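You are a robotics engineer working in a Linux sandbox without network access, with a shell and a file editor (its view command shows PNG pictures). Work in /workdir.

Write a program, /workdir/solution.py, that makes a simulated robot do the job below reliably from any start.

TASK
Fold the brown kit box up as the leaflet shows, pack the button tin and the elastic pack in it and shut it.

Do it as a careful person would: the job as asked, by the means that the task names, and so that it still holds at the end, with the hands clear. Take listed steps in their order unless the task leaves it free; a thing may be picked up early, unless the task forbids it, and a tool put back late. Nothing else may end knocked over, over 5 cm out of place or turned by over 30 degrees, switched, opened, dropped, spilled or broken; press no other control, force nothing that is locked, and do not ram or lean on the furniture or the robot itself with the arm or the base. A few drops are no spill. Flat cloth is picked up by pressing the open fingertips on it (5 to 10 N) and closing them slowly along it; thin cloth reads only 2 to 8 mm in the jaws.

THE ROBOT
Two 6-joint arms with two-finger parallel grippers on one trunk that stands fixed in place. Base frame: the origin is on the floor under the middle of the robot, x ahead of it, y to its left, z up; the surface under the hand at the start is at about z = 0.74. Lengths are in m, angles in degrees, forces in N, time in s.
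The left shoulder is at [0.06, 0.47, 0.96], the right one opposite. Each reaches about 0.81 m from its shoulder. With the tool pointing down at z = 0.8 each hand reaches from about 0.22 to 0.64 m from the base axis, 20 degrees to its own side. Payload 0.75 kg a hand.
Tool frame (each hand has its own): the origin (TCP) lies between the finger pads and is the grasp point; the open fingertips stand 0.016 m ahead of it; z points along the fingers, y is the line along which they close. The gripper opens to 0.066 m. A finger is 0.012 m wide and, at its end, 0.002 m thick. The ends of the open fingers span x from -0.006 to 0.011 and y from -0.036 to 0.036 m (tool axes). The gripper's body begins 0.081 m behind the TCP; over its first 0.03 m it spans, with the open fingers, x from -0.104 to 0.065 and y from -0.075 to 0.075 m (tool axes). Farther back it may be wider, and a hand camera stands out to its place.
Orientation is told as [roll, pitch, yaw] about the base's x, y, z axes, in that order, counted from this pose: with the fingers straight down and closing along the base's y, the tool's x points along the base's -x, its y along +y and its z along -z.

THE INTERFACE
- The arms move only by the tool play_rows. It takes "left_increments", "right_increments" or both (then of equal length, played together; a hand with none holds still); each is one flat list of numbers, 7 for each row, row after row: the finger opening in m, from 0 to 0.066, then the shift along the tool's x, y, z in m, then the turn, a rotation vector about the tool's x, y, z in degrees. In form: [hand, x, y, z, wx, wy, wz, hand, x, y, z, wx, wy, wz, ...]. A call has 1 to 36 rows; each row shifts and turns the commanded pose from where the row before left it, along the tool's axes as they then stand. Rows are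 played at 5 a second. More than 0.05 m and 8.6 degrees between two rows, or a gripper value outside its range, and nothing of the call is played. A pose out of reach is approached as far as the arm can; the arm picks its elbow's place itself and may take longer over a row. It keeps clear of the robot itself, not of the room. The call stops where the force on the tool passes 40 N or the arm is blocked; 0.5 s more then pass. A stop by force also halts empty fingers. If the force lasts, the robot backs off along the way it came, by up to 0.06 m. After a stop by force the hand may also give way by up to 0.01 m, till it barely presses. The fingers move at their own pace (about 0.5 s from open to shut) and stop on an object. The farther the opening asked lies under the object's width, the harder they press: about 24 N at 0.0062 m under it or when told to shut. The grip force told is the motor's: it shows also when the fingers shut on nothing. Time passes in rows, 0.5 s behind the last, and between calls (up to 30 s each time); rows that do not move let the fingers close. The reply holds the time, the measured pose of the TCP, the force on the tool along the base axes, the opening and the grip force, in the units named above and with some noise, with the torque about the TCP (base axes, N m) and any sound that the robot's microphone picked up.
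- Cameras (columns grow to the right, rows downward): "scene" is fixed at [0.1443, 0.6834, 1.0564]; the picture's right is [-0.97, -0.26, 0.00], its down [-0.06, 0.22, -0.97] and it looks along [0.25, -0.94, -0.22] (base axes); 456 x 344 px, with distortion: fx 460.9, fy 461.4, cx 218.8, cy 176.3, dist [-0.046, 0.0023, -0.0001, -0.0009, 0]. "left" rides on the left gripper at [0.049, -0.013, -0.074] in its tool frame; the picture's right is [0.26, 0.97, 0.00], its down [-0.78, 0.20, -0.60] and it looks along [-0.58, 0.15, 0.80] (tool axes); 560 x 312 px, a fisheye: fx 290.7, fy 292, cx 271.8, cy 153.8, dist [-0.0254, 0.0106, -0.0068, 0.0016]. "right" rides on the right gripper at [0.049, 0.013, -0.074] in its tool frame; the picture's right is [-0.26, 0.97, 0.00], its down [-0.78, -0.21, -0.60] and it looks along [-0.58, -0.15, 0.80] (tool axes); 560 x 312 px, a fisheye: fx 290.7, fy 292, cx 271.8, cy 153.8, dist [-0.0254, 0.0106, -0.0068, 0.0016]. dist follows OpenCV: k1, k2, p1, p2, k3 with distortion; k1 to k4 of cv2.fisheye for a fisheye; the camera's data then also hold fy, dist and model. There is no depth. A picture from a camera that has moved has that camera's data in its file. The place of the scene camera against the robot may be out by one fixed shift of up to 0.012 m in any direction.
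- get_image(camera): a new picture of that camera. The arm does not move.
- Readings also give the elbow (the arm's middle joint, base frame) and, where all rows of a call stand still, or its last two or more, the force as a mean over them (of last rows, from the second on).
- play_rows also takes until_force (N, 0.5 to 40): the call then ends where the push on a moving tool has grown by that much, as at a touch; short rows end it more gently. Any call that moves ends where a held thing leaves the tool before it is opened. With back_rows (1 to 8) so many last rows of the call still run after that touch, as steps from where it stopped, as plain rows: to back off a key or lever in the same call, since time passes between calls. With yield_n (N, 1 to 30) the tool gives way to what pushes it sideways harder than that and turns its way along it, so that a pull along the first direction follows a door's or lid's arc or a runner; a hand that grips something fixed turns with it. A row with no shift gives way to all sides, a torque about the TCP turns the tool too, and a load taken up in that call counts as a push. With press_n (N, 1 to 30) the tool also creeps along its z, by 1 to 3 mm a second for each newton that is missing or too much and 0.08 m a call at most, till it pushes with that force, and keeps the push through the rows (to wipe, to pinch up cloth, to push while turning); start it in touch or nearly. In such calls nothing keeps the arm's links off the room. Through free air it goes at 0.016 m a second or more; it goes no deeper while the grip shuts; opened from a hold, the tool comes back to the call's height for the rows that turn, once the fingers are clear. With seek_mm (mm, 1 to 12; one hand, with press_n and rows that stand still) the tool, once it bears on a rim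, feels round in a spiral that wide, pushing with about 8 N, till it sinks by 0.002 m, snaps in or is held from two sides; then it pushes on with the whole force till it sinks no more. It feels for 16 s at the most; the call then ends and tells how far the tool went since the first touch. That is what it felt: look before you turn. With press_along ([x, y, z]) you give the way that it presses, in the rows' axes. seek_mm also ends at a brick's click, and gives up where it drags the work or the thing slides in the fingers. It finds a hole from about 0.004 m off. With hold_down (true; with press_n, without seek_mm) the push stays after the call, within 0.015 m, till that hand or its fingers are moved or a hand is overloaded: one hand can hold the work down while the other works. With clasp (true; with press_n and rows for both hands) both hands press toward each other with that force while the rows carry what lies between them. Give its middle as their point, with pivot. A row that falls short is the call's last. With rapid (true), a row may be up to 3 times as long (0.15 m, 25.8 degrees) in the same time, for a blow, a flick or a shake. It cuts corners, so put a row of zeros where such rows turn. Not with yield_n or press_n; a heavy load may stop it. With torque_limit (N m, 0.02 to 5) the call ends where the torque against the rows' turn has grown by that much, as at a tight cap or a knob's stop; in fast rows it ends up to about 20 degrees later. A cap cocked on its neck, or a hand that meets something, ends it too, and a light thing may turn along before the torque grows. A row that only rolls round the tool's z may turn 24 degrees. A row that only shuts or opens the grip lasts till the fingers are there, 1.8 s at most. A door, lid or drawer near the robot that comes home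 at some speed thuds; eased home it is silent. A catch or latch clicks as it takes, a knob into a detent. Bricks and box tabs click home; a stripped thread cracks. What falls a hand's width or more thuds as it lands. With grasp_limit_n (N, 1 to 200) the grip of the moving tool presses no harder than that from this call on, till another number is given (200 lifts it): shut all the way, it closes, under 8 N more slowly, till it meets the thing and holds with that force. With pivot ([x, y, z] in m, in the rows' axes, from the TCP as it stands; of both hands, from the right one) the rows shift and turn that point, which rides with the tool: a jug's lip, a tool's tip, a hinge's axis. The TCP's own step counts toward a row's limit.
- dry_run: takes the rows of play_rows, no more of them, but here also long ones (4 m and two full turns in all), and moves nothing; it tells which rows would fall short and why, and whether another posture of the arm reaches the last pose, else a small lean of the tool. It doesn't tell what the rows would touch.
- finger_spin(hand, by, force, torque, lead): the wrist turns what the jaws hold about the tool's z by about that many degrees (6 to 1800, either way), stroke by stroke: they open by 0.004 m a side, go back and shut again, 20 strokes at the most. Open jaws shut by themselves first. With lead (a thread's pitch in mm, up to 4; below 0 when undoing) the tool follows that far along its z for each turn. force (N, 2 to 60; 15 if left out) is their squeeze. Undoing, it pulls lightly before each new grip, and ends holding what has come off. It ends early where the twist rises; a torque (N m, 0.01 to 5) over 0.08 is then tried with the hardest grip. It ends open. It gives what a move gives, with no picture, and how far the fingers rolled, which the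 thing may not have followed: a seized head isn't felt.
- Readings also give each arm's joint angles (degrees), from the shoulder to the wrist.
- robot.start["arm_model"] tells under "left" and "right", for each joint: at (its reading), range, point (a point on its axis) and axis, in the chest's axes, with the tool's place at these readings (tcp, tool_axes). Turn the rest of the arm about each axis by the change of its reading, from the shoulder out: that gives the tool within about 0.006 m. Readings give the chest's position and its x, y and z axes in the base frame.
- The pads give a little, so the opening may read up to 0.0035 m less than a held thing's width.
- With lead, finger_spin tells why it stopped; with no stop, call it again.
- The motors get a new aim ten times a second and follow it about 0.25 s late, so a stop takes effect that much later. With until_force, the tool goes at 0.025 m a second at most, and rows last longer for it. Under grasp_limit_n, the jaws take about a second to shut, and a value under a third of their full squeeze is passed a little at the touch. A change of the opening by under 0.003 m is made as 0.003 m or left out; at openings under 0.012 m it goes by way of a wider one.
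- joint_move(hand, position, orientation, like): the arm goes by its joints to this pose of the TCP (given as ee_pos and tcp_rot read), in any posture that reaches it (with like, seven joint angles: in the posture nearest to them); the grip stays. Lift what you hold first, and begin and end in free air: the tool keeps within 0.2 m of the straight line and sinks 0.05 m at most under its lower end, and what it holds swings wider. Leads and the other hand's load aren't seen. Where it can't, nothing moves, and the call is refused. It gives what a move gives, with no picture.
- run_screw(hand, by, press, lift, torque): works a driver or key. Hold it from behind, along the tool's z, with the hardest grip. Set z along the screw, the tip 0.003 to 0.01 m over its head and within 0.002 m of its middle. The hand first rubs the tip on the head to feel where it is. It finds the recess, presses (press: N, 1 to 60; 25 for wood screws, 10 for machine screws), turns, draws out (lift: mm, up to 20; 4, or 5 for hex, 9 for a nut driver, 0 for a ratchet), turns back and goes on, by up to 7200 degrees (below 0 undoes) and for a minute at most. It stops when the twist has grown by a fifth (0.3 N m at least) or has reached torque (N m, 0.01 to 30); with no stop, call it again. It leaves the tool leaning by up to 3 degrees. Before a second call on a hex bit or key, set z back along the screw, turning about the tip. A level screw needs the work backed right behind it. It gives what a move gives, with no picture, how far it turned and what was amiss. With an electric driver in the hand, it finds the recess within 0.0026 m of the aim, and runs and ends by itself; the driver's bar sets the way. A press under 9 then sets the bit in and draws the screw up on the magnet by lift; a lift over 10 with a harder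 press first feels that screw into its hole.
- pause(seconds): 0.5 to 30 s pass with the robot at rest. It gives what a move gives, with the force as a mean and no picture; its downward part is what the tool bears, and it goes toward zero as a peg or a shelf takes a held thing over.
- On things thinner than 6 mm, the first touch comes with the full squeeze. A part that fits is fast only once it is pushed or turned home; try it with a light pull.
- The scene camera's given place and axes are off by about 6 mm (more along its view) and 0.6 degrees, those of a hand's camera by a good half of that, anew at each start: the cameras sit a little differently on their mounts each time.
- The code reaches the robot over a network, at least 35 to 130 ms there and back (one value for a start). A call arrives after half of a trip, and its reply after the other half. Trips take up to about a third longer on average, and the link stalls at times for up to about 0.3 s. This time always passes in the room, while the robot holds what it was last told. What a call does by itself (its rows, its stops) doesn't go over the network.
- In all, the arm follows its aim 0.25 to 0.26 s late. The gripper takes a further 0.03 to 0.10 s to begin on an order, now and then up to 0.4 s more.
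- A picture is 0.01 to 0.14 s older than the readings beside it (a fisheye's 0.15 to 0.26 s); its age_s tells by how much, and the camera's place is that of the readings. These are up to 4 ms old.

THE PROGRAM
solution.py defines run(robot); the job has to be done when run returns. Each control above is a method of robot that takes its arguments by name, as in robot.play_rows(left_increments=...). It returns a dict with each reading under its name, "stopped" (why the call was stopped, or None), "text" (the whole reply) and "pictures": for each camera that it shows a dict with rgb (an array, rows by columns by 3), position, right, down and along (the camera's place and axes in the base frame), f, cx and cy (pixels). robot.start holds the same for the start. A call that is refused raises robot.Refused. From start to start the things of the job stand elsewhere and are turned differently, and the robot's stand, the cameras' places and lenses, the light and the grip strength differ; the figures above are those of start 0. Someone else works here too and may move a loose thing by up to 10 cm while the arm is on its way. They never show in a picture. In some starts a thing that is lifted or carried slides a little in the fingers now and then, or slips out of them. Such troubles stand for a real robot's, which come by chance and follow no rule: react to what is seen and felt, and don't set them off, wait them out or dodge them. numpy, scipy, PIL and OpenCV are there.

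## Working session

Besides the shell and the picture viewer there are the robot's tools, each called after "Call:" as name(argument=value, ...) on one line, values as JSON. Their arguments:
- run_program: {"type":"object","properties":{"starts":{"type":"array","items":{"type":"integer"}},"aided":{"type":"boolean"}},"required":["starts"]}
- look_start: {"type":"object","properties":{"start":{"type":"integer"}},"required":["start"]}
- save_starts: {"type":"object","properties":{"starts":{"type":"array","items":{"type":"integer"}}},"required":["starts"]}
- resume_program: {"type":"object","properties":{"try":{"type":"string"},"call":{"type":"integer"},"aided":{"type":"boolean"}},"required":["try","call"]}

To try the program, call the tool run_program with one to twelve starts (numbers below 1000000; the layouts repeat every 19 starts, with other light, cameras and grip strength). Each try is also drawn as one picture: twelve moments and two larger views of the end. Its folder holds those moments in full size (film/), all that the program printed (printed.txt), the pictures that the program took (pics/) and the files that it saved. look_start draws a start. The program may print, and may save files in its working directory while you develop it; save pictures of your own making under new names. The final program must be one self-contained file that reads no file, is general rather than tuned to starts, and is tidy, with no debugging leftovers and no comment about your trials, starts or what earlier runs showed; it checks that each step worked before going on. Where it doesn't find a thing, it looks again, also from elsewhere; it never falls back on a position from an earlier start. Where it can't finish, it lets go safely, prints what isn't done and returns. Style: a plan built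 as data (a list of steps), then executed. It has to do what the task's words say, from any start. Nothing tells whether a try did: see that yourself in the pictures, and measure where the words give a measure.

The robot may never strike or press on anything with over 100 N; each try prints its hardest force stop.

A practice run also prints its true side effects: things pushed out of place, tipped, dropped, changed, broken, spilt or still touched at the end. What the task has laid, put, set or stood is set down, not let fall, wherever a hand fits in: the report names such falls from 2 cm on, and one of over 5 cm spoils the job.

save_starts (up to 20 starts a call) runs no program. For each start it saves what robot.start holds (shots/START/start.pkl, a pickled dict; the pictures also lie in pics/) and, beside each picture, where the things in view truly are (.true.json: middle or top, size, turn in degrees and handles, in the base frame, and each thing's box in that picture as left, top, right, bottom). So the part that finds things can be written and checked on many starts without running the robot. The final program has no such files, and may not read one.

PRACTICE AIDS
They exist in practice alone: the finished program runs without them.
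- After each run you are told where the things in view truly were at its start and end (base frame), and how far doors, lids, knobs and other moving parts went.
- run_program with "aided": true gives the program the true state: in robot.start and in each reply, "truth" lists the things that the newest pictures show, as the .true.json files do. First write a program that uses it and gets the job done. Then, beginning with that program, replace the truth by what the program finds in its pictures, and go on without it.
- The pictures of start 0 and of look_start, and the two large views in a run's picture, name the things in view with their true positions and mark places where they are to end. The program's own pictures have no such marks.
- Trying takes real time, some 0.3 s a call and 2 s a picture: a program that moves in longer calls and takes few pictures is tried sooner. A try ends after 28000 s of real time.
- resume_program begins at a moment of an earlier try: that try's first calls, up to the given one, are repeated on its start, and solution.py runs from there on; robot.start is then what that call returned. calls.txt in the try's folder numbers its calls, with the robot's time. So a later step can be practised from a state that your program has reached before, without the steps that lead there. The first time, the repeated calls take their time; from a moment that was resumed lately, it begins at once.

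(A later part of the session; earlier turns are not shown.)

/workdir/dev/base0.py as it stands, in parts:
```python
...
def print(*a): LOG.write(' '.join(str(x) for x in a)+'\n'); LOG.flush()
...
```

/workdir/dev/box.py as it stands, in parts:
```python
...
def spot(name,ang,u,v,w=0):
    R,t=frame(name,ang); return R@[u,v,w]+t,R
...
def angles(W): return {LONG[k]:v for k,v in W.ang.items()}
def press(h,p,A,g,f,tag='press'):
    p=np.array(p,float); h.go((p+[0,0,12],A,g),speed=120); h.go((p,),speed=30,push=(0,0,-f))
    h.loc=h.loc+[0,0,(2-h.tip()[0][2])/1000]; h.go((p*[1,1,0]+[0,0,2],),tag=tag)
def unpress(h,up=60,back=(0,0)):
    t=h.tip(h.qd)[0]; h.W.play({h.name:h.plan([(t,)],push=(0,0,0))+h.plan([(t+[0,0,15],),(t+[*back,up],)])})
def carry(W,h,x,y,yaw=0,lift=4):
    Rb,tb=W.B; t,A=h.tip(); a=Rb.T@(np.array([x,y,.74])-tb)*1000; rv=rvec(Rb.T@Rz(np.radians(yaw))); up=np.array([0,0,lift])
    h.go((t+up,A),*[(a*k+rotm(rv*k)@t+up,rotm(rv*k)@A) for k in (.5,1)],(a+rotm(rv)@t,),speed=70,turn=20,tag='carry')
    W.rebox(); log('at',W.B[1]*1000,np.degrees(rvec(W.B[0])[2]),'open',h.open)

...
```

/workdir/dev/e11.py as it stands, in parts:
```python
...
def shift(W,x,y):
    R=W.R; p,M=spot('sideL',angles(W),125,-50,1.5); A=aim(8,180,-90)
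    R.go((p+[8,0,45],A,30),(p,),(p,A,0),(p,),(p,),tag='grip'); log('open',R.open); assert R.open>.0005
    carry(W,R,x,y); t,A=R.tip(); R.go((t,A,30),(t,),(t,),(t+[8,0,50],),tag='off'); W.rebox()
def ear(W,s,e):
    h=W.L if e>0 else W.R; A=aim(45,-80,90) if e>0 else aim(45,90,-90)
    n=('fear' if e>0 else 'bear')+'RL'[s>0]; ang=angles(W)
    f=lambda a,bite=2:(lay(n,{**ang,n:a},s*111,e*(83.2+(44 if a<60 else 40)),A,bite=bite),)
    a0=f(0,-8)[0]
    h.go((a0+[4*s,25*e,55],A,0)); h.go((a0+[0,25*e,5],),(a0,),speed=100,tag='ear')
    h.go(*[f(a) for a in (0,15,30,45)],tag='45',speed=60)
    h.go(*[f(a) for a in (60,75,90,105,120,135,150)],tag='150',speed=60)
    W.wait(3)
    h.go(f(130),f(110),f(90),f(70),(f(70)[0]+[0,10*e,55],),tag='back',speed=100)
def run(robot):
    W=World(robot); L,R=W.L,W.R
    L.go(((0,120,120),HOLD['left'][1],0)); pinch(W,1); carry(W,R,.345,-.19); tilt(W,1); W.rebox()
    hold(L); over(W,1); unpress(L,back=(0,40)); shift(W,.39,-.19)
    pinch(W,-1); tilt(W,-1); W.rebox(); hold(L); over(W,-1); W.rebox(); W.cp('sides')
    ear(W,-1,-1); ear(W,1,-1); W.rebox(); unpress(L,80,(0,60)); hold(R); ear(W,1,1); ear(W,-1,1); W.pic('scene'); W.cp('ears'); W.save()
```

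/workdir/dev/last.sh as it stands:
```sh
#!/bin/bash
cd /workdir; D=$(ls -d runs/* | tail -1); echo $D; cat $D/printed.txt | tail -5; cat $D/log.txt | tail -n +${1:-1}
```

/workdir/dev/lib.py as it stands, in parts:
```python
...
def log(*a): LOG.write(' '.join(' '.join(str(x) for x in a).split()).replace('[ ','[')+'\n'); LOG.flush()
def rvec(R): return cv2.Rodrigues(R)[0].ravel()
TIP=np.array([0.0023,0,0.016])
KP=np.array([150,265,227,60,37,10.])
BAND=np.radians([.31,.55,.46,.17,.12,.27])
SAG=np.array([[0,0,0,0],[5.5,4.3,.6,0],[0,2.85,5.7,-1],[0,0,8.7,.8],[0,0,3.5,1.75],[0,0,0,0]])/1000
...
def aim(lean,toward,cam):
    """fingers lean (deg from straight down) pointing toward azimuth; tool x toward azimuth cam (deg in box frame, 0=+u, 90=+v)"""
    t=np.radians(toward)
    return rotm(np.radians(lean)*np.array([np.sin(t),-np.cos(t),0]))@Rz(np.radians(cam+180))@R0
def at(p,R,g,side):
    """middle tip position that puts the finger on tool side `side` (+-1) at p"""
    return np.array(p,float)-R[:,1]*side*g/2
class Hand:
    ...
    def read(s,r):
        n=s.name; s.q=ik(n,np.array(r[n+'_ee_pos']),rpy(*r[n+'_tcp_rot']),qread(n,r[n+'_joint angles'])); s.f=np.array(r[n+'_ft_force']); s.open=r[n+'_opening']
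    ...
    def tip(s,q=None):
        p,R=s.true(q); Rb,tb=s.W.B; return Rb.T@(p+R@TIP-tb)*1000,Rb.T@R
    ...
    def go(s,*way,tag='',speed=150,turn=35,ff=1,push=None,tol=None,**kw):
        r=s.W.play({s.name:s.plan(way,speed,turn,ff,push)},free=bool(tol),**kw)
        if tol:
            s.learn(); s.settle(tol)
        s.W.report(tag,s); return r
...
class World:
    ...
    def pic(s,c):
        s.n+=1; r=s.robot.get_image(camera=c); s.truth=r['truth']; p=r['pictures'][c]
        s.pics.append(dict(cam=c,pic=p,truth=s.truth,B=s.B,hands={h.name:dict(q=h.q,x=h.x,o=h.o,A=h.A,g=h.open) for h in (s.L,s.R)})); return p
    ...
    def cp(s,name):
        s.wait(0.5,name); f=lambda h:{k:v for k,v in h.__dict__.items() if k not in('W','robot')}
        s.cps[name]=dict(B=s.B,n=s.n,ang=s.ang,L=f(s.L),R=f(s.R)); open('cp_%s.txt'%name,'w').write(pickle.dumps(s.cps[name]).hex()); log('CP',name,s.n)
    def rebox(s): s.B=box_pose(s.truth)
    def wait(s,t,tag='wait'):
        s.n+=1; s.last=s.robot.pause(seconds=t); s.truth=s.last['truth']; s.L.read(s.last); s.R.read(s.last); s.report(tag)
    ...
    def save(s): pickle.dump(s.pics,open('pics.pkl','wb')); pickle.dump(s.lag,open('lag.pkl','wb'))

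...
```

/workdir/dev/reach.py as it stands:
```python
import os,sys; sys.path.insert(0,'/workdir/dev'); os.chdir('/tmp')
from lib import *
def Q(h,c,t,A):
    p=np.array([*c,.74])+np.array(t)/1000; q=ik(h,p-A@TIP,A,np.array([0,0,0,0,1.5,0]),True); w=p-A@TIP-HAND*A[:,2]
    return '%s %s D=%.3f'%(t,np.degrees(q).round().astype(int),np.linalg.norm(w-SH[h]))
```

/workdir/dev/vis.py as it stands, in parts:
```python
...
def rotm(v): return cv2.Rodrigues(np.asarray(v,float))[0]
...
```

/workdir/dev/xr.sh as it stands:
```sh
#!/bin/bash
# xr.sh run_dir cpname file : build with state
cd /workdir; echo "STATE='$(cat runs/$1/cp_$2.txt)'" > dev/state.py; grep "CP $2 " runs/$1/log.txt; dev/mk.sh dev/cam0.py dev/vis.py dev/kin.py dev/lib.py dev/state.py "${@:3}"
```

```bash
cd /workdir && cat dev/vis.py dev/cam0.py dev/mont.py dev/mk.sh; ls start0/pics v | head -80
```

```text
import numpy as np, cv2
from scipy.spatial.transform import Rotation as Rot
from cam0 import *
TABLE=0.74; HALF=1.5
def rotm(v): return cv2.Rodrigues(np.asarray(v,float))[0]
def mirror(poly): return [(-u,v) for u,v in poly][::-1]
def sym(half): return half+mirror(half)
SIDE=[(96.5,-83.2),(145.5,-83.2),(145.5,83.2),(96.5,83.2)]
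FEAR=[(100,83.2),(143.6,83.2),(143.6,122),(133.5,141.6),(100,141.6)]
BEAR=[(100,-83.2),(100,-139.2),(133,-139.2),(143.4,-120),(143.4,-83.2)]
WING=[(92,-141),(92,-290.7),(131.7,-277),(131.7,-186),(122,-166),(108.3,-149)]
# name: parent, point on hinge, axis, outline
PANELS={'base':(None,None,None,sym([(96.5,-86.6),(96.5,86.6)])),
 'front':('base',(0,86.6),(1,0),sym([(95,86.6),(95,135.7)])),
 'top':('front',(0,135.7),(1,0),sym([(93,135.7),(93,142.5)])),
 'inner':('top',(0,142.5),(1,0),sym([(92,142.5),(92,187.5),(72,187.5),(70,190.7),(40,190.7),(38,187.5)])),
 'back':('base',(0,-86.6),(-1,0),sym([(95,-135.4),(95,-86.6)])),
 'lid':('back',(0,-135.4),(-1,0),sym([(92,-298.1),(92,-135.4)])),
 'flap':('lid',(0,-298.1),(-1,0),sym([(76,-338),(88,-298.1)]))}
for s,t in ((1,'L'),(-1,'R')):
    m=(lambda p:p) if s>0 else mirror
    PANELS['side'+t]=('base',(96.5*s,0),(0,-s),m(SIDE))
    PANELS['fear'+t]=('side'+t,(0,83.2),(1,0),m(FEAR))
    PANELS['bear'+t]=('side'+t,(0,-83.2),(-1,0),m(BEAR))
    PANELS['wing'+t]=('lid',(92*s,0),(0,-s),m(WING))
OUT=sym([(75.5,-338.4),(87,-299),(92,-298.1),(93,-290.5),(131.7,-277),(131.7,-186),(122,-166),(108.3,-149),(94,-141.5),(100,-139.2),(133,-139.2),(143.4,-120),(143.4,-83.2),(145.5,-83),(145.5,83),(143.6,83.2),(143.6,122),(133.5,141.6),(100,141.6),(94,142.5),(91.3,187.7),(72,187.7),(68,190.7),(39,190.7),(35,187.7)])
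def samples(poly,step=5,minlen=9):
    P=[];N=[]
    for a,b in zip(poly,poly[1:]+poly[:1]):
        a=np.array(a,float);b=np.array(b,float);L=np.linalg.norm(b-a)
        if L<minlen: continue
        n=max(1,int(L/step)); t=(np.arange(n)+.5)/n
        P+=list(a+t[:,None]*(b-a)); N+=[np.array([b[1]-a[1],a[0]-b[0]])/L]*n
    return np.array(P),np.array(N)
def grab(im,uv):
    uv=uv.astype(np.float32); return cv2.remap(im,uv[...,0],uv[...,1],cv2.INTER_LINEAR,borderMode=cv2.BORDER_REPLICATE)
def fit_flat(c,Rcb,tcb,radii=(25,14,8,5,3,3),prior=(0.02,0.05),dbg=None,poly=None):
    """Rcb,tcb: box->camera. refine 6 dof"""
    rgb=cv2.GaussianBlur(c['rgb'].astype(np.float32),(0,0),0.7); H,W=rgb.shape[:2]
    P,N=samples(poly or OUT); P=np.c_[P,np.zeros(len(P))]/1000; N=np.c_[N,np.zeros(len(N))]; T=np.cross([0,0,1],N)
    x=np.zeros(6)
    def pose(x): d=rotm(x[3:]); return d@Rcb, d@tcb+x[:3]
    def pr(x,X): R,t=pose(x); return proj_cam(c,X@R.T+t)
    g=np.mgrid[-90:90:10,-290:180:10].reshape(2,-1).T/1000; uv=pr(x,np.c_[g,np.zeros(len(g))])
    ok=(uv[:,0]>0)&(uv[:,0]<W)&(uv[:,1]>0)&(uv[:,1]<H)
    col=grab(rgb,uv[ok][None])[0]; col=col[(col[:,0]>60)&(col[:,0]>1.2*col[:,2])]
    al=np.median(col[:,2]/col[:,0]); lev=np.median(col[:,0])
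    G=rgb[...,2]-al*rgb[...,0]; dark=cv2.dilate((rgb.max(2)<0.42*lev).astype(np.uint8),np.ones((1,1)))
    dark=cv2.dilate(cv2.morphologyEx(dark,cv2.MORPH_OPEN,np.ones((4,4))),np.ones((5,5))).astype(np.float32)
    for r in radii:
        R,t=pose(x); eye=-R.T@t
        X=P.copy(); X[:,2]=np.where(((eye-P)*N).sum(1)>0,0,0.003)
        uv=pr(x,X); tt=pr(x,X+0.001*T)-uv; tt/=np.linalg.norm(tt,axis=1,keepdims=True); n=np.c_[tt[:,1],-tt[:,0]]
        n*=np.sign(((pr(x,X+0.001*N)-uv)*n).sum(1))[:,None]
        o=np.arange(-r-1,r+1.01,0.5); S=uv[:,None]+o[None,:,None]*n[:,None]
        prof=(grab(G,S)+grab(G,S+tt[:,None])+grab(G,S-tt[:,None]))/3; bad=(grab(dark,S)>0)|(S[...,0]<2)|(S[...,0]>W-3)|(S[...,1]<2)|(S[...,1]>H-3)
        d=(prof[:,2:]-prof[:,:-2]); d[bad[:,1:-1]]=0; oo=o[1:-1]
        k=np.argmax(d*np.exp(-0.5*(oo/r)**2),1).clip(1,len(oo)-2); i=np.arange(len(k))
        a,b,e=d[i,k-1],d[i,k],d[i,k+1]; off=oo[k]+0.25*np.clip((a-e)/np.minimum(a-2*b+e,-1e-6),-1,1)
        ok=(b>0.025*lev)&(a>0)&(e>0)&~bad[:,len(o)//2]
        tgt=uv+off[:,None]*n
        for it in range(3):
            u0=pr(x,X); res=((u0-tgt)*n).sum(1)[ok]
            J=np.stack([((pr(x+1e-5*e_,X)-u0)*n).sum(1)[ok]/1e-5 for e_ in np.eye(6)],1)
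            w=1/(1+(res/max(0.5,r/5))**2); W0=np.repeat(1/np.array(prior)**2,3)*max(1,r*r/9)
            x=x-np.linalg.solve(J.T@(J*w[:,None])+np.diag(W0),J.T@(w*res)+W0*x)
    if dbg is not None: dbg.update(uv=pr(x,X),ok=ok,res=res,X=X,dark=dark,al=al,lev=lev,N=N,scale=((pr(x,X+0.001*N)-pr(x,X))*n).sum(1),cov=np.linalg.inv(J.T@(J*w[:,None])+np.diag(W0)))
    return pose(x)+(int((np.abs(res)<1).sum()),np.median(np.abs(res)))
def box_pose(things):
    d={x['name']:x for x in things}; b=d['brown kit box']
    return rotm([0,0,np.radians(b['yaw']+180)]), np.array(b['centre'][:2]+[TABLE])

FING=[[(-2.6,0,16),(7.1,0,16)],[(-23.5,6.5,-42),(-2.6,0,16)],[(7.1,1.5,16),(14,13,-14)]]
def fit_fingers(c,o,A,g,FING=FING,dbg=None):
    """o,A nominal camera place and axes in tool frame -> refined"""
    X=[];T=[];ID=[]
    for s in (-1,1):
        for j,(a,b) in enumerate(FING):
            a=np.array(a)*[1,s,1]/1000+[0,s*g/2,0]; b=np.array(b)*[1,s,1]/1000+[0,s*g/2,0]
            t=np.linspace(.25,.75,8) if j==0 else np.linspace(.06,.94,20)
            X+=list(a+t[:,None]*(b-a)); T+=[(b-a)/np.linalg.norm(b-a)*s]*len(t); ID+=[(s,j,tt) for tt in t]
    X=np.array(X);T=np.array(T)
    G=cv2.GaussianBlur(c['rgb'][...,0].astype(np.float32),(0,0),0.7); H,W=G.shape
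    x=np.zeros(6)
    def pr(x,X): return proj_cam(c,(X-o-x[:3])@(rotm(x[3:])@A).T)
    for r in (22,12,6,3,2):
        uv=pr(x,X); tt=pr(x,X+0.001*T)-uv; tt/=np.linalg.norm(tt,axis=1,keepdims=True); n=np.c_[tt[:,1],-tt[:,0]]
        of=np.arange(-r-1,r+1.01,0.5); S=uv[:,None]+of[None,:,None]*n[:,None]
        prof=(grab(G,S)+grab(G,S+tt[:,None])+grab(G,S-tt[:,None]))/3
        d=prof[:,2:]-prof[:,:-2]; oo=of[1:-1]
        k=np.argmax(d/(prof[:,1:-1]+10)**(r>4)*np.exp(-0.5*(oo/r)**2),1).clip(1,len(oo)-2); i=np.arange(len(k))
        a,b,e=d[i,k-1],d[i,k],d[i,k+1]; off=oo[k]+0.25*np.clip((a-e)/np.minimum(a-2*b+e,-1e-6),-1,1)
        ok=(b>6)&(uv[:,1]<H-4); tgt=uv+off[:,None]*n
        for it in range(3):
            u0=pr(x,X); res=((u0-tgt)*n).sum(1)[ok]
            J=np.stack([((pr(x+1e-5*e_,X)-u0)*n).sum(1)[ok]/1e-5 for e_ in np.eye(6)],1)
            w=1/(1+(res/max(0.5,r/5))**2); W0=np.repeat(1/np.array([0.003,0.003])**2,3)
            x=x-np.linalg.solve(J.T@(J*w[:,None])+np.diag(W0),J.T@(w*res)+W0*x)
    if dbg is not None: dbg.update(uv=pr(x,X),res=res,ok=ok,ID=np.array(ID),x=x)
    return o+x[:3],rotm(x[3:])@A,int((np.abs(res)<0.7).sum())
import numpy as np, cv2
def axes(c): return np.array([c['right'],c['down'],c['along']],float)
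def proj_cam(c,Q):
    k=c['dist']
    if c['model']=='fisheye':
        r=np.hypot(Q[...,0],Q[...,1])+1e-12; th=np.arctan2(r,Q[...,2]); t2=th*th
        s=th*(1+t2*(k[0]+t2*(k[1]+t2*(k[2]+t2*k[3]))))/r
        x,y=Q[...,0]*s,Q[...,1]*s
    else:
        a,b=Q[...,0]/Q[...,2],Q[...,1]/Q[...,2]; r2=a*a+b*b; d=1+r2*(k[0]+r2*(k[1]+r2*k[4]))
        x=a*d+2*k[2]*a*b+k[3]*(r2+2*a*a); y=b*d+k[2]*(r2+2*b*b)+2*k[3]*a*b
    return np.stack([c['f']*x+c['cx'],c['fy']*y+c['cy']],-1)
def proj(c,P): return proj_cam(c,(np.asarray(P)-c['position'])@axes(c).T)
def rays_cam(c,uv):
    uv=np.asarray(uv,float); K=np.array([[c['f'],0,c['cx']],[0,c['fy'],c['cy']],[0,0,1.]])
    f=cv2.fisheye.undistortPoints if c['model']=='fisheye' else cv2.undistortPoints
    n=f(uv.reshape(-1,1,2),K,np.array(c['dist'],float)).reshape(-1,2)
    d=np.c_[n,np.ones(len(n))]; return d/np.linalg.norm(d,axis=1,keepdims=True)
def on_plane(c,uv,z):
    d=rays_cam(c,uv)@axes(c); return c['position']+d*((z-c['position'][2])/d[:,2])[:,None]
def rect(c,o,yaw,ur,vr,res,z=0.743):
    u=np.arange(ur[0],ur[1],res); v=np.arange(vr[0],vr[1],res); V,U=np.meshgrid(v,u)
    a=np.radians(yaw); P=np.stack([o[0]+U*np.cos(a)-V*np.sin(a),o[1]+U*np.sin(a)+V*np.cos(a),np.full_like(U,z)],-1)
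    uv=proj(c,P).astype(np.float32)
    return cv2.remap(c['rgb'],uv[...,0],uv[...,1],cv2.INTER_CUBIC)
import sys, cv2, numpy as np
def mont(files, out, cols=3, scale=1.0, labels=None):
    ims=[cv2.imread(f) if isinstance(f,str) else f for f in files]
    ims=[cv2.resize(i,None,fx=scale,fy=scale,interpolation=cv2.INTER_CUBIC if scale>1 else cv2.INTER_AREA) for i in ims]
    h=max(i.shape[0] for i in ims); w=max(i.shape[1] for i in ims)
    rows=(len(ims)+cols-1)//cols
    M=np.zeros((rows*h,cols*w,3),np.uint8)
    for k,i in enumerate(ims):
        r,c=divmod(k,cols); M[r*h:r*h+i.shape[0],c*w:c*w+i.shape[1]]=i
        lab=labels[k] if labels else (files[k].split('/')[-3]+'/'+files[k].split('/')[-1] if isinstance(files[k],str) and files[k].count('/')>=2 else str(k))
        cv2.putText(M,lab,(c*w+3,r*h+14),0,0.45,(0,255,0),1)
    cv2.imwrite(out,M)
if __name__=='__main__':
    mont(sys.argv[4:],sys.argv[1],int(sys.argv[2]),float(sys.argv[3]))
#!/bin/bash
# concatenates files into solution.py, dropping local imports
cd /workdir; cat "$@" | grep -v -E '^from (cam0|vis|kin|lib|base0)[a-z0-9_]* import' > solution.py
start0/pics:
000_left.json
000_left.png
000_right.json
000_right.png
000_scene.json
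000_scene.png

v:
a.png
b.png
c.png
```

View /workdir/start0/pics/000_scene.png

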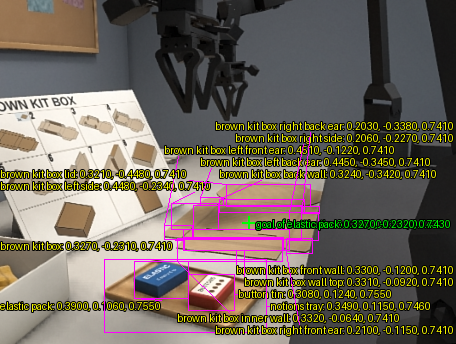

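```bash
cd /workdir && cat > /tmp/r1.py <<'EOF'
exec(open('/workdir/dev/reach.py').read())
c=(.39,-.19)
for lean in (35,45):
  for az in (100,110,120):
    for cam in (-90,180):
        A=aim(lean,az,cam)
        print('R',lean,az,cam,[Q('right',c,t,A) for t in ((-100,-130,15),(-60,-50,15),(100,-130,15),(60,-50,15))])
for lean in (35,45,55):
  for az in (-60,-70,-80,-90,-100,-110):
        A=aim(lean,az,90)
        print('L',lean,az,[Q('left',c,t,A) for t in ((-100,130,15),(-70,50,15),(100,130,15),(70,50,15))])
EOF
python3 /tmp/r1.py
```

```text
R 35 100 -90 ['(-100, -130, 15) [   7   21  141   64   40 -142] D=0.255', '(-60, -50, 15) [  21   26  129   66   38 -127] D=0.313', '(100, -130, 15) [   4   41   94   43   57 -114] D=0.453', '(60, -50, 15) [  15   38  102   49   49 -111] D=0.427']
R 35 100 180 ['(-100, -130, 15) [  6  21 141  64  40 -52] D=0.257', '(-60, -50, 15) [ 20  26 129  66  38 -38] D=0.314', '(100, -130, 15) [  4  42  94  43  57 -24] D=0.456', '(60, -50, 15) [ 15  38 101  49  49 -21] D=0.429']
R 35 110 -90 ['(-100, -130, 15) [   7   23  137   54   44 -130] D=0.276', '(-60, -50, 15) [  20   28  124   56   44 -117] D=0.334', '(100, -130, 15) [   4   44   88   38   64 -108] D=0.475', '(60, -50, 15) [  15   40   96   43   56 -104] D=0.448']
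R 35 110 180 ['(-100, -130, 15) [  7  23 137  54  44 -41] D=0.278', '(-60, -50, 15) [ 20  28 124  56  44 -27] D=0.336', '(100, -130, 15) [  4  45  87  38  64 -18] D=0.477', '(60, -50, 15) [ 15  41  95  43  56 -14] D=0.450']
R 35 120 -90 ['(-100, -130, 15) [   9   24  133   46   48 -120] D=0.297', '(-60, -50, 15) [  21   30  119   49   49 -108] D=0.356', '(100, -130, 15) [   5   47   82   33   71 -102] D=0.495', '(60, -50, 15) [ 15  43  90  39  63 -97] D=0.470']
R 35 120 180 ['(-100, -130, 15) [  8  25 132  46  48 -31] D=0.299', '(-60, -50, 15) [ 20  30 119  48  49 -18] D=0.357', '(100, -130, 15) [  5  48  81  33  71 -12] D=0.497', '(60, -50, 15) [15 44 89 38 63 -8] D=0.471']
R 45 100 -90 ['(-100, -130, 15) [   0   27  140   68   49 -153] D=0.262', '(-60, -50, 15) [  15   30  129   75   47 -141] D=0.312', '(100, -130, 15) [   0   45   93   51   64 -122] D=0.459', '(60, -50, 15) [  11   41  101   59   55 -122] D=0.428']
R 45 100 180 ['(-100, -130, 15) [  0  27 140  68  49 -63] D=0.264', '(-60, -50, 15) [ 15  31 129  75  47 -51] D=0.314', '(100, -130, 15) [  0  45  92  51  64 -32] D=0.462', '(60, -50, 15) [ 11  42 101  59  55 -32] D=0.430']
R 45 110 -90 ['(-100, -130, 15) [   2   28  135   58   52 -139] D=0.287', '(-60, -50, 15) [  15   32  123   64   52 -128] D=0.338', '(100, -130, 15) [   1   48   85   45   72 -113] D=0.485', '(60, -50, 15) [  11   44   94   52   63 -112] D=0.454']
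R 45 110 180 ['(-100, -130, 15) [  1  29 134  58  52 -50] D=0.289', '(-60, -50, 15) [ 15  33 123  64  52 -38] D=0.340', '(100, -130, 15) [  1  49  84  45  72 -23] D=0.487', '(60, -50, 15) [ 11  45  94  52  63 -23] D=0.456']
R 45 120 -90 ['(-100, -130, 15) [   4   30  129   49   56 -128] D=0.311', '(-60, -50, 15) [  16   35  117   55   57 -117] D=0.364', '(100, -130, 15) [   2   52   77   40   79 -105] D=0.510', '(60, -50, 15) [  12   48   86   46   70 -104] D=0.480']
R 45 120 180 ['(-100, -130, 15) [  3  31 129  49  57 -38] D=0.313', '(-60, -50, 15) [ 16  35 117  55  57 -27] D=0.366', '(100, -130, 15) [  2  53  76  39  79 -16] D=0.512', '(60, -50, 15) [ 12  48  86  45  70 -14] D=0.482']
L 35 -60 ['(-100, 130, 15) [-68  42  93  25  12  -1] D=0.458', '(-70, 50, 15) [-69  56  64  11  26  13] D=0.543', '(100, 130, 15) [-49  60  55 -12  31  49] D=0.563', '(70, 50, 15) [-56  81  11  -3  53  35] D=0.608']
L 35 -70 ['(-100, 130, 15) [-66  42  93 -14  10  37] D=0.457', '(-70, 50, 15) [-66  55  64  -5  25  27] D=0.542', '(100, 130, 15) [-47  62  51 -22  36  57] D=0.569', '(70, 50, 15) [-54  81  11 -11  54  40] D=0.612']
L 35 -80 ['(-100, 130, 15) [-63  42  92 -40  15  63] D=0.461', '(-70, 50, 15) [-64  56  63 -19  29  40] D=0.546', '(100, 130, 15) [-45  65  45 -28  44  61] D=0.579', '(70, 50, 15) [-52  81  11 -19  57  44] D=0.620']
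L 35 -90 ['(-100, 130, 15) [-61  43  90 -47  22  70] D=0.469', '(-70, 50, 15) [-62  58  59 -28  35  47] D=0.554', '(100, 130, 15) [-44  70  34 -31  54  60] D=0.593', '(70, 50, 15) [-51  81  11 -24  61  46] D=0.632']
L 35 -100 ['(-100, 130, 15) [-58  45  86 -48  31  70] D=0.482', '(-70, 50, 15) [-60  61  53 -33  43  50] D=0.566', '(100, 130, 15) [-42  81  11 -31  70  54] D=0.611', '(70, 50, 15) [-49  81  11 -29  67  47] D=0.647']
L 35 -110 ['(-100, 130, 15) [-57  48  81 -47  39  67] D=0.498', '(-70, 50, 15) [-59  65  44 -34  53  48] D=0.581', '(100, 130, 15) [-41  81  11 -33  76  54] D=0.630', '(70, 50, 15) [-48  81  11 -32  72  48] D=0.665']
L 45 -60 ['(-100, 130, 15) [ -69   41  100  136    9 -113] D=0.431', '(-70, 50, 15) [-69  53  74  40  10 -16] D=0.516', '(100, 130, 15) [-49  57  67 -34  14  72] D=0.536', '(70, 50, 15) [-56  67  44  -7  23  39] D=0.581']
L 45 -70 ['(-100, 130, 15) [ -65   41  101 -155    8  179] D=0.430', '(-70, 50, 15) [-66  53  75 -21   8  44] D=0.515', '(100, 130, 15) [-46  58  63 -48  23  83] D=0.544', '(70, 50, 15) [-53  69  41 -25  28  54] D=0.586']
L 45 -80 ['(-100, 130, 15) [ -62   42   99 -111   14  134] D=0.435', '(-70, 50, 15) [-63  54  73 -52  15  73] D=0.520', '(100, 130, 15) [-43  61  57 -50  33  83] D=0.558', '(70, 50, 15) [-51  73  32 -34  38  59] D=0.596']
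L 45 -90 ['(-100, 130, 15) [-59  43  96 -90  22 114] D=0.446', '(-70, 50, 15) [-60  56  69 -57  25  76] D=0.530', '(100, 130, 15) [-41  66  48 -49  45  78] D=0.576', '(70, 50, 15) [-49  84  11 -35  54  54] D=0.611']
L 45 -100 ['(-100, 130, 15) [-56  45  92 -77  30 100] D=0.463', '(-70, 50, 15) [-58  59  63 -55  35  72] D=0.546', '(100, 130, 15) [-40  74  31 -46  59  69] D=0.597', '(70, 50, 15) [-47  83  11 -40  61  55] D=0.630']
L 45 -110 ['(-100, 130, 15) [-54  48  86 -68  39  89] D=0.483', '(-70, 50, 15) [-56  63  53 -52  46  65] D=0.565', '(100, 130, 15) [-39  83  11 -44  73  60] D=0.621', '(70, 50, 15) [-46  83  11 -43  69  54] D=0.653']
L 55 -60 ['(-100, 130, 15) [ -70   43  106  161   25 -138] D=0.412', '(-70, 50, 15) [ -70   53   81  140   12 -116] D=0.496', '(100, 130, 15) [ -48   56   75 -118   11  155] D=0.516', '(70, 50, 15) [-56  65  56 -39   5  71] D=0.560']
L 55 -70 ['(-100, 130, 15) [ -65   43  106 -170   24 -166] D=0.410', '(-70, 50, 15) [ -66   53   82 -161   10 -176] D=0.494', '(100, 130, 15) [-45  58  71 -93  21 128] D=0.526', '(70, 50, 15) [-53  66  53 -64  16  94] D=0.566']
L 55 -80 ['(-100, 130, 15) [ -61   44  104 -143   26  167] D=0.417', '(-70, 50, 15) [ -62   54   80 -117   16  139] D=0.500', '(100, 130, 15) [-42  61  64 -79  31 112] D=0.542', '(70, 50, 15) [-50  69  46 -63  28  88] D=0.578']
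L 55 -90 ['(-100, 130, 15) [ -57   45  101 -119   31  143] D=0.430', '(-70, 50, 15) [-59  56  76 -95  25 114] D=0.513', '(100, 130, 15) [-40  65  55 -70  42  98] D=0.563', '(70, 50, 15) [-47  76  32 -57  41  77] D=0.596']
L 55 -100 ['(-100, 130, 15) [ -54   47   95 -100   37  123] D=0.449', '(-70, 50, 15) [-56  59  69 -81  35  97] D=0.531', '(100, 130, 15) [-38  73  39 -62  55  84] D=0.589', '(70, 50, 15) [-45  86  11 -53  57  64] D=0.619']
L 55 -110 ['(-100, 130, 15) [-51  50  88 -85  44 107] D=0.474', '(-70, 50, 15) [-54  64  59 -71  46  83] D=0.555', '(100, 130, 15) [-37  86  11 -56  72  67] D=0.617', '(70, 50, 15) [-44  86  11 -55  66  62] D=0.646']
```

```bash
cd /workdir && python3 - <<'EOF'
s=open('dev/e11.py').read()
s=s.replace("A=aim(45,-80,90) if e>0 else aim(45,90,-90)","A=aim(45,-70 if s>0 else -100,90) if e>0 else aim(45,90 if s>0 else 110,-90)")
s=s.replace("shift(W,.39,-.19)","shift(W,.38,-.185)")
open('dev/e11.py','w').write(s)
EOF
dev/xr.sh 026_start6 cal dev/box.py dev/e11.py
```

```text
CP cal 11
```

Call:
resume_program(try="026_start6", call=11, aided=true)

```text
start 6: the program ran to its end; ended at 200 s after 125 calls; force stops 1, the hardest at 40 N; side effects: kit box is still touched; picture: runs/029_start6/film.png
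truly, at the start (base frame, m): brown kit box middle [0.377, -0.12, 0.741], turned 161.0 degrees; button tin middle [0.428, 0.218, 0.755], turned 29.0 degrees; brown kit box inside top [0.377, -0.122, 0.743], turned 161.0 degrees; elastic pack middle [0.393, 0.294, 0.755], turned 20.0 degrees; notions tray middle [0.411, 0.256, 0.746], turned 25.0 degrees; brown kit box right side middle [0.262, -0.082, 0.741], turned to 0.0 degrees (shut 90.0, open 0.0); brown kit box front wall middle [0.412, -0.015, 0.741], turned to -0.0 degrees (shut 90.0, open 0.0); brown kit box right front ear middle [0.298, 0.025, 0.741], turned to -0.0 degrees (shut 90.0, open 0.0); brown kit box wall top middle [0.421, 0.011, 0.741], turned to -0.0 degrees (shut 90.0, open 0.0); brown kit box back wall middle [0.342, -0.226, 0.741], turned to -0.0 degrees (shut 90.0, open 0.0); brown kit box inner wall middle [0.43, 0.037, 0.741], turned to -0.0 degrees (shut 90.0, open 0.0); brown kit box right back ear middle [0.227, -0.187, 0.741], turned to 0.0 degrees (shut 90.0, open 0.0); brown kit box left side middle [0.492, -0.159, 0.741], turned to 0.0 degrees (shut 90.0, open 0.0); brown kit box left front ear middle [0.528, -0.052, 0.741], turned to -0.0 degrees (shut 90.0, open 0.0); brown kit box left back ear middle [0.457, -0.264, 0.741], turned to 0.0 degrees (shut 90.0, open 0.0); brown kit box lid middle [0.308, -0.326, 0.741], turned to -0.0 degrees (shut 90.0, open 0.0)
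truly, at the end (base frame, m): brown kit box middle [0.385, -0.181, 0.741], turned -179.0 degrees; button tin middle [0.428, 0.218, 0.755], turned 29.0 degrees; brown kit box inside top [0.385, -0.183, 0.743], turned -179.0 degrees; elastic pack middle [0.393, 0.294, 0.755], turned 20.0 degrees; brown kit box back wall middle [0.387, -0.292, 0.741], turned to 0.0 degrees (shut 90.0, open 0.0); brown kit box right front ear middle [0.305, -0.097, 0.774], turned to 84.4 degrees (shut 90.0, open 0.0); brown kit box right back ear middle [0.308, -0.269, 0.774], turned to 84.9 degrees (shut 90.0, open 0.0); brown kit box left back ear middle [0.474, -0.263, 0.777], turned to 87.5 degrees (shut 90.0, open 0.0); brown kit box front wall middle [0.382, -0.07, 0.742], turned to 0.0 degrees (shut 90.0, open 0.0); brown kit box wall top middle [0.381, -0.042, 0.742], turned to -0.0 degrees (shut 90.0, open 0.0); brown kit box right side middle [0.28, -0.184, 0.765], turned to 70.1 degrees (shut 90.0, open 0.0); brown kit box left side middle [0.495, -0.178, 0.762], turned to 56.9 degrees (shut 90.0, open 0.0); brown kit box inner wall middle [0.381, -0.014, 0.742], turned to -0.0 degrees (shut 90.0, open 0.0); brown kit box left front ear middle [0.468, -0.091, 0.778], turned to 80.6 degrees (shut 90.0, open 0.0); brown kit box lid middle [0.39, -0.398, 0.741], turned to -0.0 degrees (shut 90.0, open 0.0); brown kit box left lid wing middle [0.501, -0.399, 0.742], turned to 0.2 degrees (shut 90.0, open 0.0)
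truly, parts that move: brown kit box right side turns from 90 (shut) to 0 (open) degrees: 0 at the start, 0 to 135.7 on the way, 70.1 at the end; brown kit box front wall turns from 90 (shut) to 0 (open) degrees: -0 at the start, -0 to 0.3 on the way, 0 at the end; brown kit box right front ear turns from 90 (shut) to 0 (open) degrees: -0 at the start, -2.5 to 147.6 on the way, 84.4 at the end; brown kit box wall top turns from 90 (shut) to 0 (open) degrees: -0 at the start, -0 to -0 on the way, -0 at the end; brown kit box back wall turns from 90 (shut) to 0 (open) degrees: -0 at the start, -0.6 to 0.2 on the way, 0 at the end; brown kit box inner wall turns from 90 (shut) to 0 (open) degrees: -0 at the start, -0 to -0 on the way, -0 at the end; brown kit box right back ear turns from 90 (shut) to 0 (open) degrees: 0 at the start, -2.5 to 148.6 on the way, 84.9 at the end; brown kit box left side turns from 90 (shut) to 0 (open) degrees: 0 at the start, 0 to 110.6 on the way, 56.9 at the end
```

```bash
cd /workdir && dev/last.sh
```

```text
runs/029_start6
down r[118 -103 -1] e[0 2 -3] f[-4 -2 14] m[-21 -30 -12] box 0 0 z0 y0 t0
slit r[118 -106 0] e[-1 -1 -2] f[6 2 5] m[-5 31 -7] box -3 -2 z0 y0 t0 sL=1
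open 0.0422
carry r[139 -136 -1] e[1 3 0] f[-1 1 4] m[0 12 -12] box -8 -77 z0 y19 t0
at [344. -190. 740.] 0.0 open 0.0422
a50 r[117 -101 19] e[4 2 0] f[3 0 5] m[6 35 -5] box 6 3 z1 y-1 t0 beL=-3 sL=50
away r[102 -102 43] e[4 2 -1] f[5 2 -8] m[5 -14 -3] box -2 1 z1 y0 t0 B=-1 beL=1 sL=22
hold l[0 56 2] e[0 1 0] f[8 -13 14] m[-39 -42 7] box -3 3 z0 y1 t0 beL=1 sL=22
out r[129 -16 9] e[2 4 2] f[-9 -2 5] m[-6 13 4] box -3 3 z0 y1 t0 beL=1 sL=18
138 r[58 -22 33] e[13 -2 5] f[7 0 7] m[-1 -9 3] box -6 4 z0 y-1 t0 beL=1 sL=107
wait box -6 4 z0 y-1 t0 beL=1 sL=111
back r[90 -19 69] e[1 1 -1] f[0 0 -6] m[-1 -10 1] box -7 4 z0 y-1 t0 beL=1 sL=62
grip r[115 -48 35] e[5 2 8] f[4 0 11] m[-24 22 3] box -8 2 z0 y0 t0 beL=1 sL=52
open 0.0038
carry r[152 -41 41] e[-1 3 6] f[-9 -3 8] m[-6 21 -6] box 38 7 z0 y1 t0 beL=1 sL=67
at [380. -182. 740.] 0.9999999999999002 open 0.0025
off r[121 -49 90] e[-1 1 -2] f[3 1 -5] m[0 -4 10] box 0 0 z0 y0 t0 beL=1 sL=62
down r[-119 -106 1] e[-1 -1 -1] f[1 0 13] m[-8 -60 -1] box 0 0 z0 y0 t0 beL=1 sL=62
slit r[-120 -105 -1] e[-2 0 -3] f[-2 -1 9] m[-16 -19 5] box 3 -0 z0 y0 t0 beL=1 sL=62
open 0.0422
a50 r[-111 -103 21] e[2 2 1] f[-7 -3 3] m[-5 -40 5] box 4 3 z2 y0 t1 beL=1 sL=62 sR=50
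away r[-97 -104 44] e[1 1 0] f[-2 0 -5] m[11 -17 0] box 3 2 z1 y0 t0 beL=1 beR=1 sL=62 sR=21
hold l[0 56 2] e[0 1 0] f[-3 6 21] m[-45 -49 10] box 0 1 z0 y0 t0 beL=1 beR=1 sL=62 sR=21
out r[-125 -17 7] e[2 3 0] f[-4 -5 7] m[-4 1 -3] box 0 1 z0 y0 t0 beL=1 beR=1 sL=62 sR=20
138 r[-51 -14 28] e[-6 6 1] f[-11 -3 9] m[-5 17 -17] box 0 1 z0 y0 t0 beL=1 sL=62 sR=134
wait box 0 1 z0 y0 t0 beL=1 beR=-2 feR=-2 sL=62 sR=136
back r[-89 -16 71] e[1 4 0] f[1 -1 -6] m[0 -12 -4] box 0 1 z0 y0 t0 beL=1 beR=-1 feR=-1 sL=62 sR=78
sides box 0 0 z0 y0 t0 beL=1 beR=-1 feR=-1 sL=62 sR=78
CP sides 81
ear r[-133 -125 8] e[2 2 0] f[-5 -2 4] m[5 8 4] box 0 1 z0 y0 t0 beL=1 feR=-1 sL=62 sR=78
45 r[-76 -119 20] e[-1 2 -1] f[-6 -1 3] m[-6 -15 -1] box 0 1 z0 y0 t0 beL=1 beR=47 feR=-1 sL=62 sR=86
150 r[-76 -47 21] e[2 2 1] f[6 0 -5] m[4 12 4] box 0 1 z0 y0 t0 beL=1 beR=148 feR=-1 sL=62 sR=73
wait box 0 1 z0 y0 t0 beL=1 beR=149 feR=-1 sL=62 sR=73
back r[-65 -109 78] e[-1 2 -1] f[5 1 -6] m[-4 -19 -7] box 0 1 z0 y0 t0 beL=1 beR=85 feR=-1 sL=62 sR=73
ear r[140 -129 3] e[5 -2 6] f[-10 -3 8] m[-8 2 15] box 0 1 z0 y0 t0 beL=1 beR=85 feR=-1 sL=62 sR=73
45 r[83 -118 27] e[2 2 0] f[9 -1 -7] m[6 13 7] box -1 1 z0 y0 t0 beL=45 beR=85 feR=-1 sL=69 sR=73
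150 r[86 -47 27] e[1 3 3] f[-9 -2 5] m[3 -6 5] box -1 1 z0 y0 t0 beL=152 beR=85 feR=-1 sL=57 sR=73
wait box -1 1 z0 y0 t0 beL=153 beR=85 feR=-1 sL=57 sR=73
back r[71 -107 88] e[-1 3 1] f[5 1 -5] m[3 -5 -2] box -1 1 z0 y0 t0 beL=88 beR=85 feR=-1 sL=57 sR=73
hold r[3 -46 2] e[3 4 0] f[0 1 16] m[15 18 5] box 2 -2 z0 y0 t0 beL=88 beR=85 feR=-1 sL=57 sR=73
STOP stopped in row 5 (left hand): the force on the tool passed its limit at 40 N (the readings are from after the stop); the commanded pose is now the measured one
ear l[167 149 0] e[0 0 0] f[7 -5 -3] m[1 -10 4] box 2 -2 z0 y0 t0 beL=88 beR=85 feR=-1 sL=57 sR=73
45 l[86 128 19] e[1 5 -7] f[10 -6 -8] m[1 3 -11] box 2 -2 z0 y0 t0 beL=88 beR=85 feL=38 feR=-1 sL=60 sR=73
150 l[83 49 25] e[-4 0 0] f[-13 14 4] m[-12 -14 4] box 3 -2 z0 y0 t0 beL=88 beR=85 feL=142 feR=-1 sL=57 sR=73
wait box 3 -2 z0 y0 t0 beL=88 beR=85 feL=142 feR=-1 sL=57 sR=73
back l[69 112 80] e[-6 1 -8] f[8 -10 -6] m[-5 -10 5] box 3 -2 z0 y0 t0 beL=88 beR=85 feL=81 feR=-1 sL=57 sR=73
ear l[-137 128 4] e[-3 1 -1] f[-4 8 4] m[-10 2 -10] box 3 -2 z0 y0 t0 beL=88 beR=85 feL=81 feR=-1 sL=57 sR=73
45 l[-83 121 20] e[-6 1 -3] f[-8 9 3] m[-3 -10 7] box 3 -2 z1 y0 t0 beL=88 beR=85 feL=81 feR=36 sL=57 sR=81
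150 l[-80 51 22] e[0 2 0] f[-5 11 4] m[-1 6 -12] box 3 -3 z0 y0 t0 beL=88 beR=85 feL=81 feR=147 sL=57 sR=71
wait box 3 -3 z0 y0 t0 beL=88 beR=85 feL=81 feR=148 sL=57 sR=71
back l[-71 112 75] e[-4 1 -7] f[6 -8 -6] m[-6 -12 6] box 3 -3 z0 y0 t0 beL=88 beR=85 feL=81 feR=84 sL=57 sR=70
ears box 3 -3 z0 y0 t0 beL=88 beR=85 feL=81 feR=84 sL=57 sR=70
CP ears 136
```

```bash
cd /workdir && for d in runs/0[012]*; do echo "$d $(stat -c %y $d/film.png | cut -c12-19) $(tail -1 $d/calls.txt | cut -c1-50)"; done
```

```text
runs/002_start18 00:00:00 17 11.9 s get_image
runs/003_start3 00:00:00 55 55.7 s get_image
runs/004_start3 00:00:00 36 41.5 s get_image
runs/005_start1 00:00:00 158 179.1 s get_image
runs/005_start12 00:00:00 158 186.0 s get_image
runs/005_start25 00:00:00 158 180.8 s get_image
runs/006_start1 00:00:00 51 57.6 s play_rows
runs/007_start12 00:00:00 40 70.5 s get_image
runs/008_start3 00:00:00 46 85.0 s get_image
runs/009_start3 00:00:00 48 87.4 s get_image
runs/010_start3 00:00:00 61 124.9 s play_rows
runs/011_start3 00:00:00 31 49.0 s get_image
runs/012_start3 00:00:00 31 42.5 s pause
runs/013_start3 00:00:00 104 347.9 s play_rows
runs/013_start41 00:00:00 104 344.7 s play_rows
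runs/014_start3 00:00:00 39 55.7 s get_image
runs/015_start3 00:00:00 24 35.2 s get_image
runs/016_start3 00:00:00 40 35.9 s play_rows
runs/017_start3 00:00:00 32 47.0 s get_image
runs/018_start3 00:00:00 82 138.1 s pause
runs/019_start3 00:00:00 110 189.4 s pause
runs/020_start3 00:00:00 67 191.4 s pause
runs/021_start3 00:00:00 73 209.4 s pause
runs/022_start3 00:00:00 63 705.0 s play_rows
runs/023_start3 00:00:00 61 101.0 s play_rows
runs/024_start6 00:00:00 25 35.8 s pause
runs/025_start6 00:00:00 55 115.3 s play_rows
runs/026_start6 00:00:00 53 113.4 s play_rows
runs/027_start6 00:00:00 66 157.8 s pause
runs/028_start6 00:00:00 50 67.4 s play_rows
runs/029_start6 00:00:00 136 200.3 s pause
```

View /workdir/runs/029_start6/film.png

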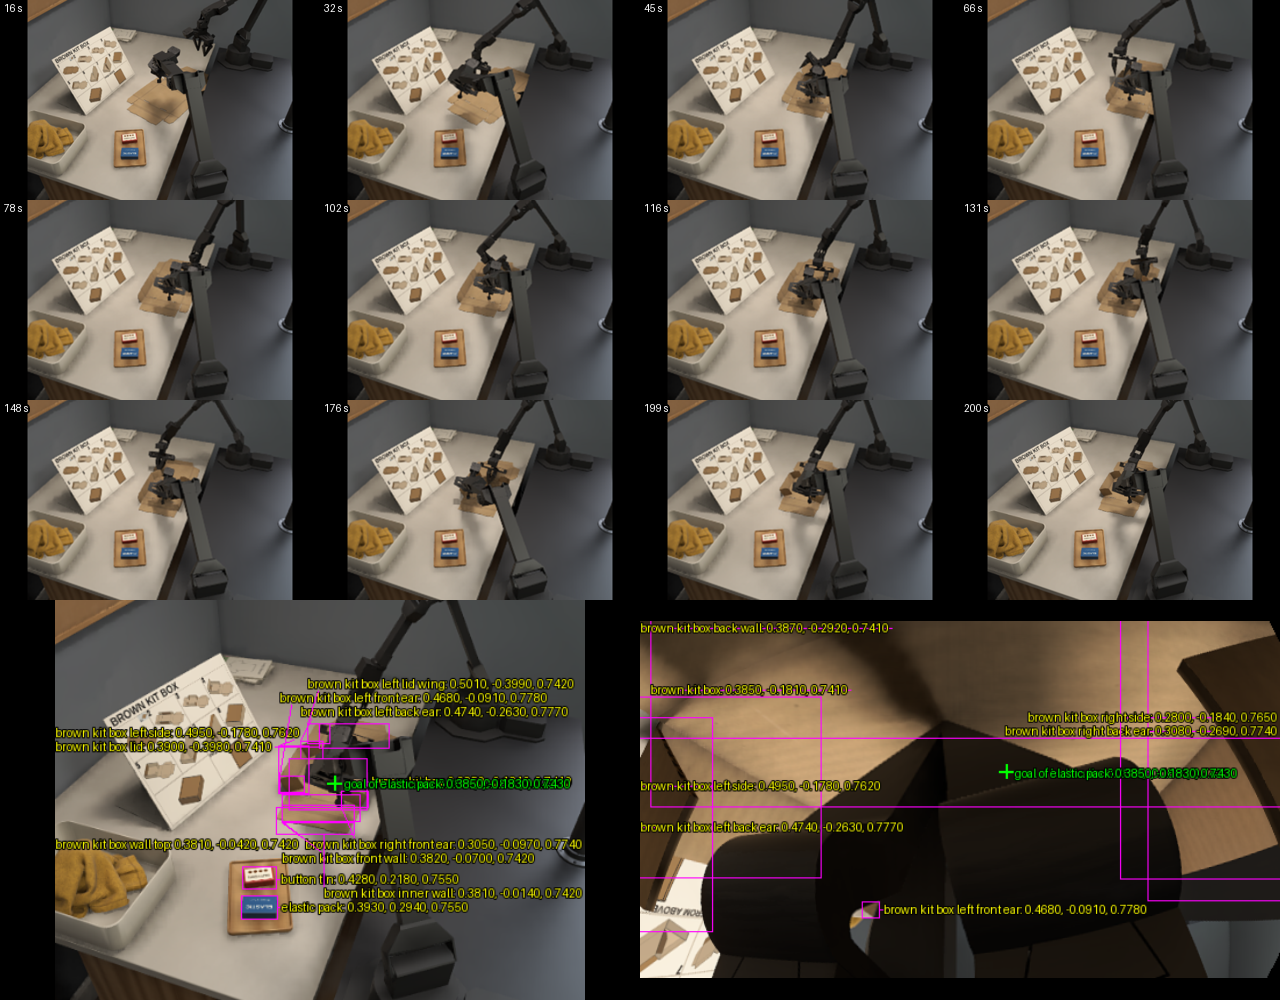

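```bash
cd /workdir && cat > dev/e12.py <<'EOF'
def hold(h,p=None):
    p0,A={'left':((0,55,3),aim(40,-75,90)),'right':((0,-50,3),aim(35,80,-90))}[h.name]; p=p0 if p is None else (*p,3)
    h.go((np.array(p)-A[:,2]*40+[0,0,50],A,0)); press(h,p,A,0,22,'hold')
def gripside(W,s,v,lean=20):
    R=W.R; n='side'+'RL'[s>0]; a=angles(W)[n]; p,M=spot(n,{n:a},127*s,v,1.5); A=rotm(np.radians([0,s*min(90-a,15)*.7,0]))@aim(lean,90,-90)
    R.go((p-A[:,2]*50,A,34),(p,),(p,A,0),(p,),(p,),tag='grip'); log('open',R.open); assert R.open>.0005
def letgo(h,g=30,d=50):
    t,A=h.tip(); h.go((t,A,g),(t,),(t,),(t-A[:,2]*d,),tag='off')
def fork(u,v,w,lean,g,az=-90):
    A=aim(lean,az,az-90); return at((u,v,w),A,g,np.sign(A[1,1])),A,g
def run(robot):
    W=World(robot); L,R=W.L,W.R
    L.go(fork(-50,215,70,45,30)); unpress(R,80); W.rebox()
    gripside(W,-1,45); t,A=R.tip(); R.go((t+[0,0,32],),speed=60,tag='lift'); W.pic('left'); W.pic('scene')
    log([(x['name'],x['centre']) for x in W.truth if 'inner' in x['name']])
    L.go(fork(-50,205,10,45,30),fork(-50,172,10,45,30),speed=80,tag='under')
    R.go((t+[0,0,3],),speed=60,tag='lower'); W.pic('left'); letgo(R); W.pic('left')
    hold(R,(-40,-15))
    pol=lambda r,a:(86.6+r*np.cos(np.radians(a)),1.5+r*np.sin(np.radians(a)))
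    for a0,a1 in ((10,50),(60,90),(100,110)):
        L.go(*[fork(-50,*pol(85-9*a/110,a),45,30) for a in range(a0,a1+1,10)],speed=70,tag='up%d'%a1)
    W.wait(3); W.pic('scene')
    L.go(*[fork(-50,*pol(85-9*a/110,a),45,30) for a in (100,80,60,45)],fork(-50,185,70,45,30),tag='back')
    unpress(R,80); W.rebox(); gripside(W,-1,-40); carry(W,R,.34,-.12); letgo(R); W.rebox(); hold(R,(0,-45)); W.rebox(); W.pic('scene'); W.cp('front'); W.save()
EOF
dev/xr.sh 029_start6 ears dev/box.py dev/e12.py; cat > /tmp/r1.py <<'EOF'
exec(open('/workdir/dev/reach.py').read())
exec(open('/workdir/dev/e12.py').read())
c=(.385,-.185)
for az in (-90,-100):
  for v,w in ((205,10),(172,10),(140,60),(86,80),(60,72)):
    t,A,g=fork(-50,v,w,45,30,az); print(Q('left',c,t.round(),A))
EOF
python3 /tmp/r1.py
```

```text
CP ears 136
[-50. 194.  21.] [-48  39 104 -90  28  33] D=0.417
[-50. 161.  21.] [-51  42  97 -85  27  24] D=0.442
[-50. 129.  71.] [-53  39  91 -67  27   2] D=0.465
[-50.  75.  91.] [-57  44  77 -51  30 -18] D=0.510
[-50.  49.  83.] [-59  49  69 -46  31 -25] D=0.532
[-52. 195.  21.] [-46  41  99 -78  36  29] D=0.435
[-52. 162.  21.] [-49  44  93 -74  35  22] D=0.459
[-52. 130.  71.] [-51  41  86 -62  37   6] D=0.481
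[-52.  76.  91.] [-55  47  71 -52  40 -10] D=0.525
[-52.  50.  83.] [-56  52  62 -48  41 -16] D=0.546
```

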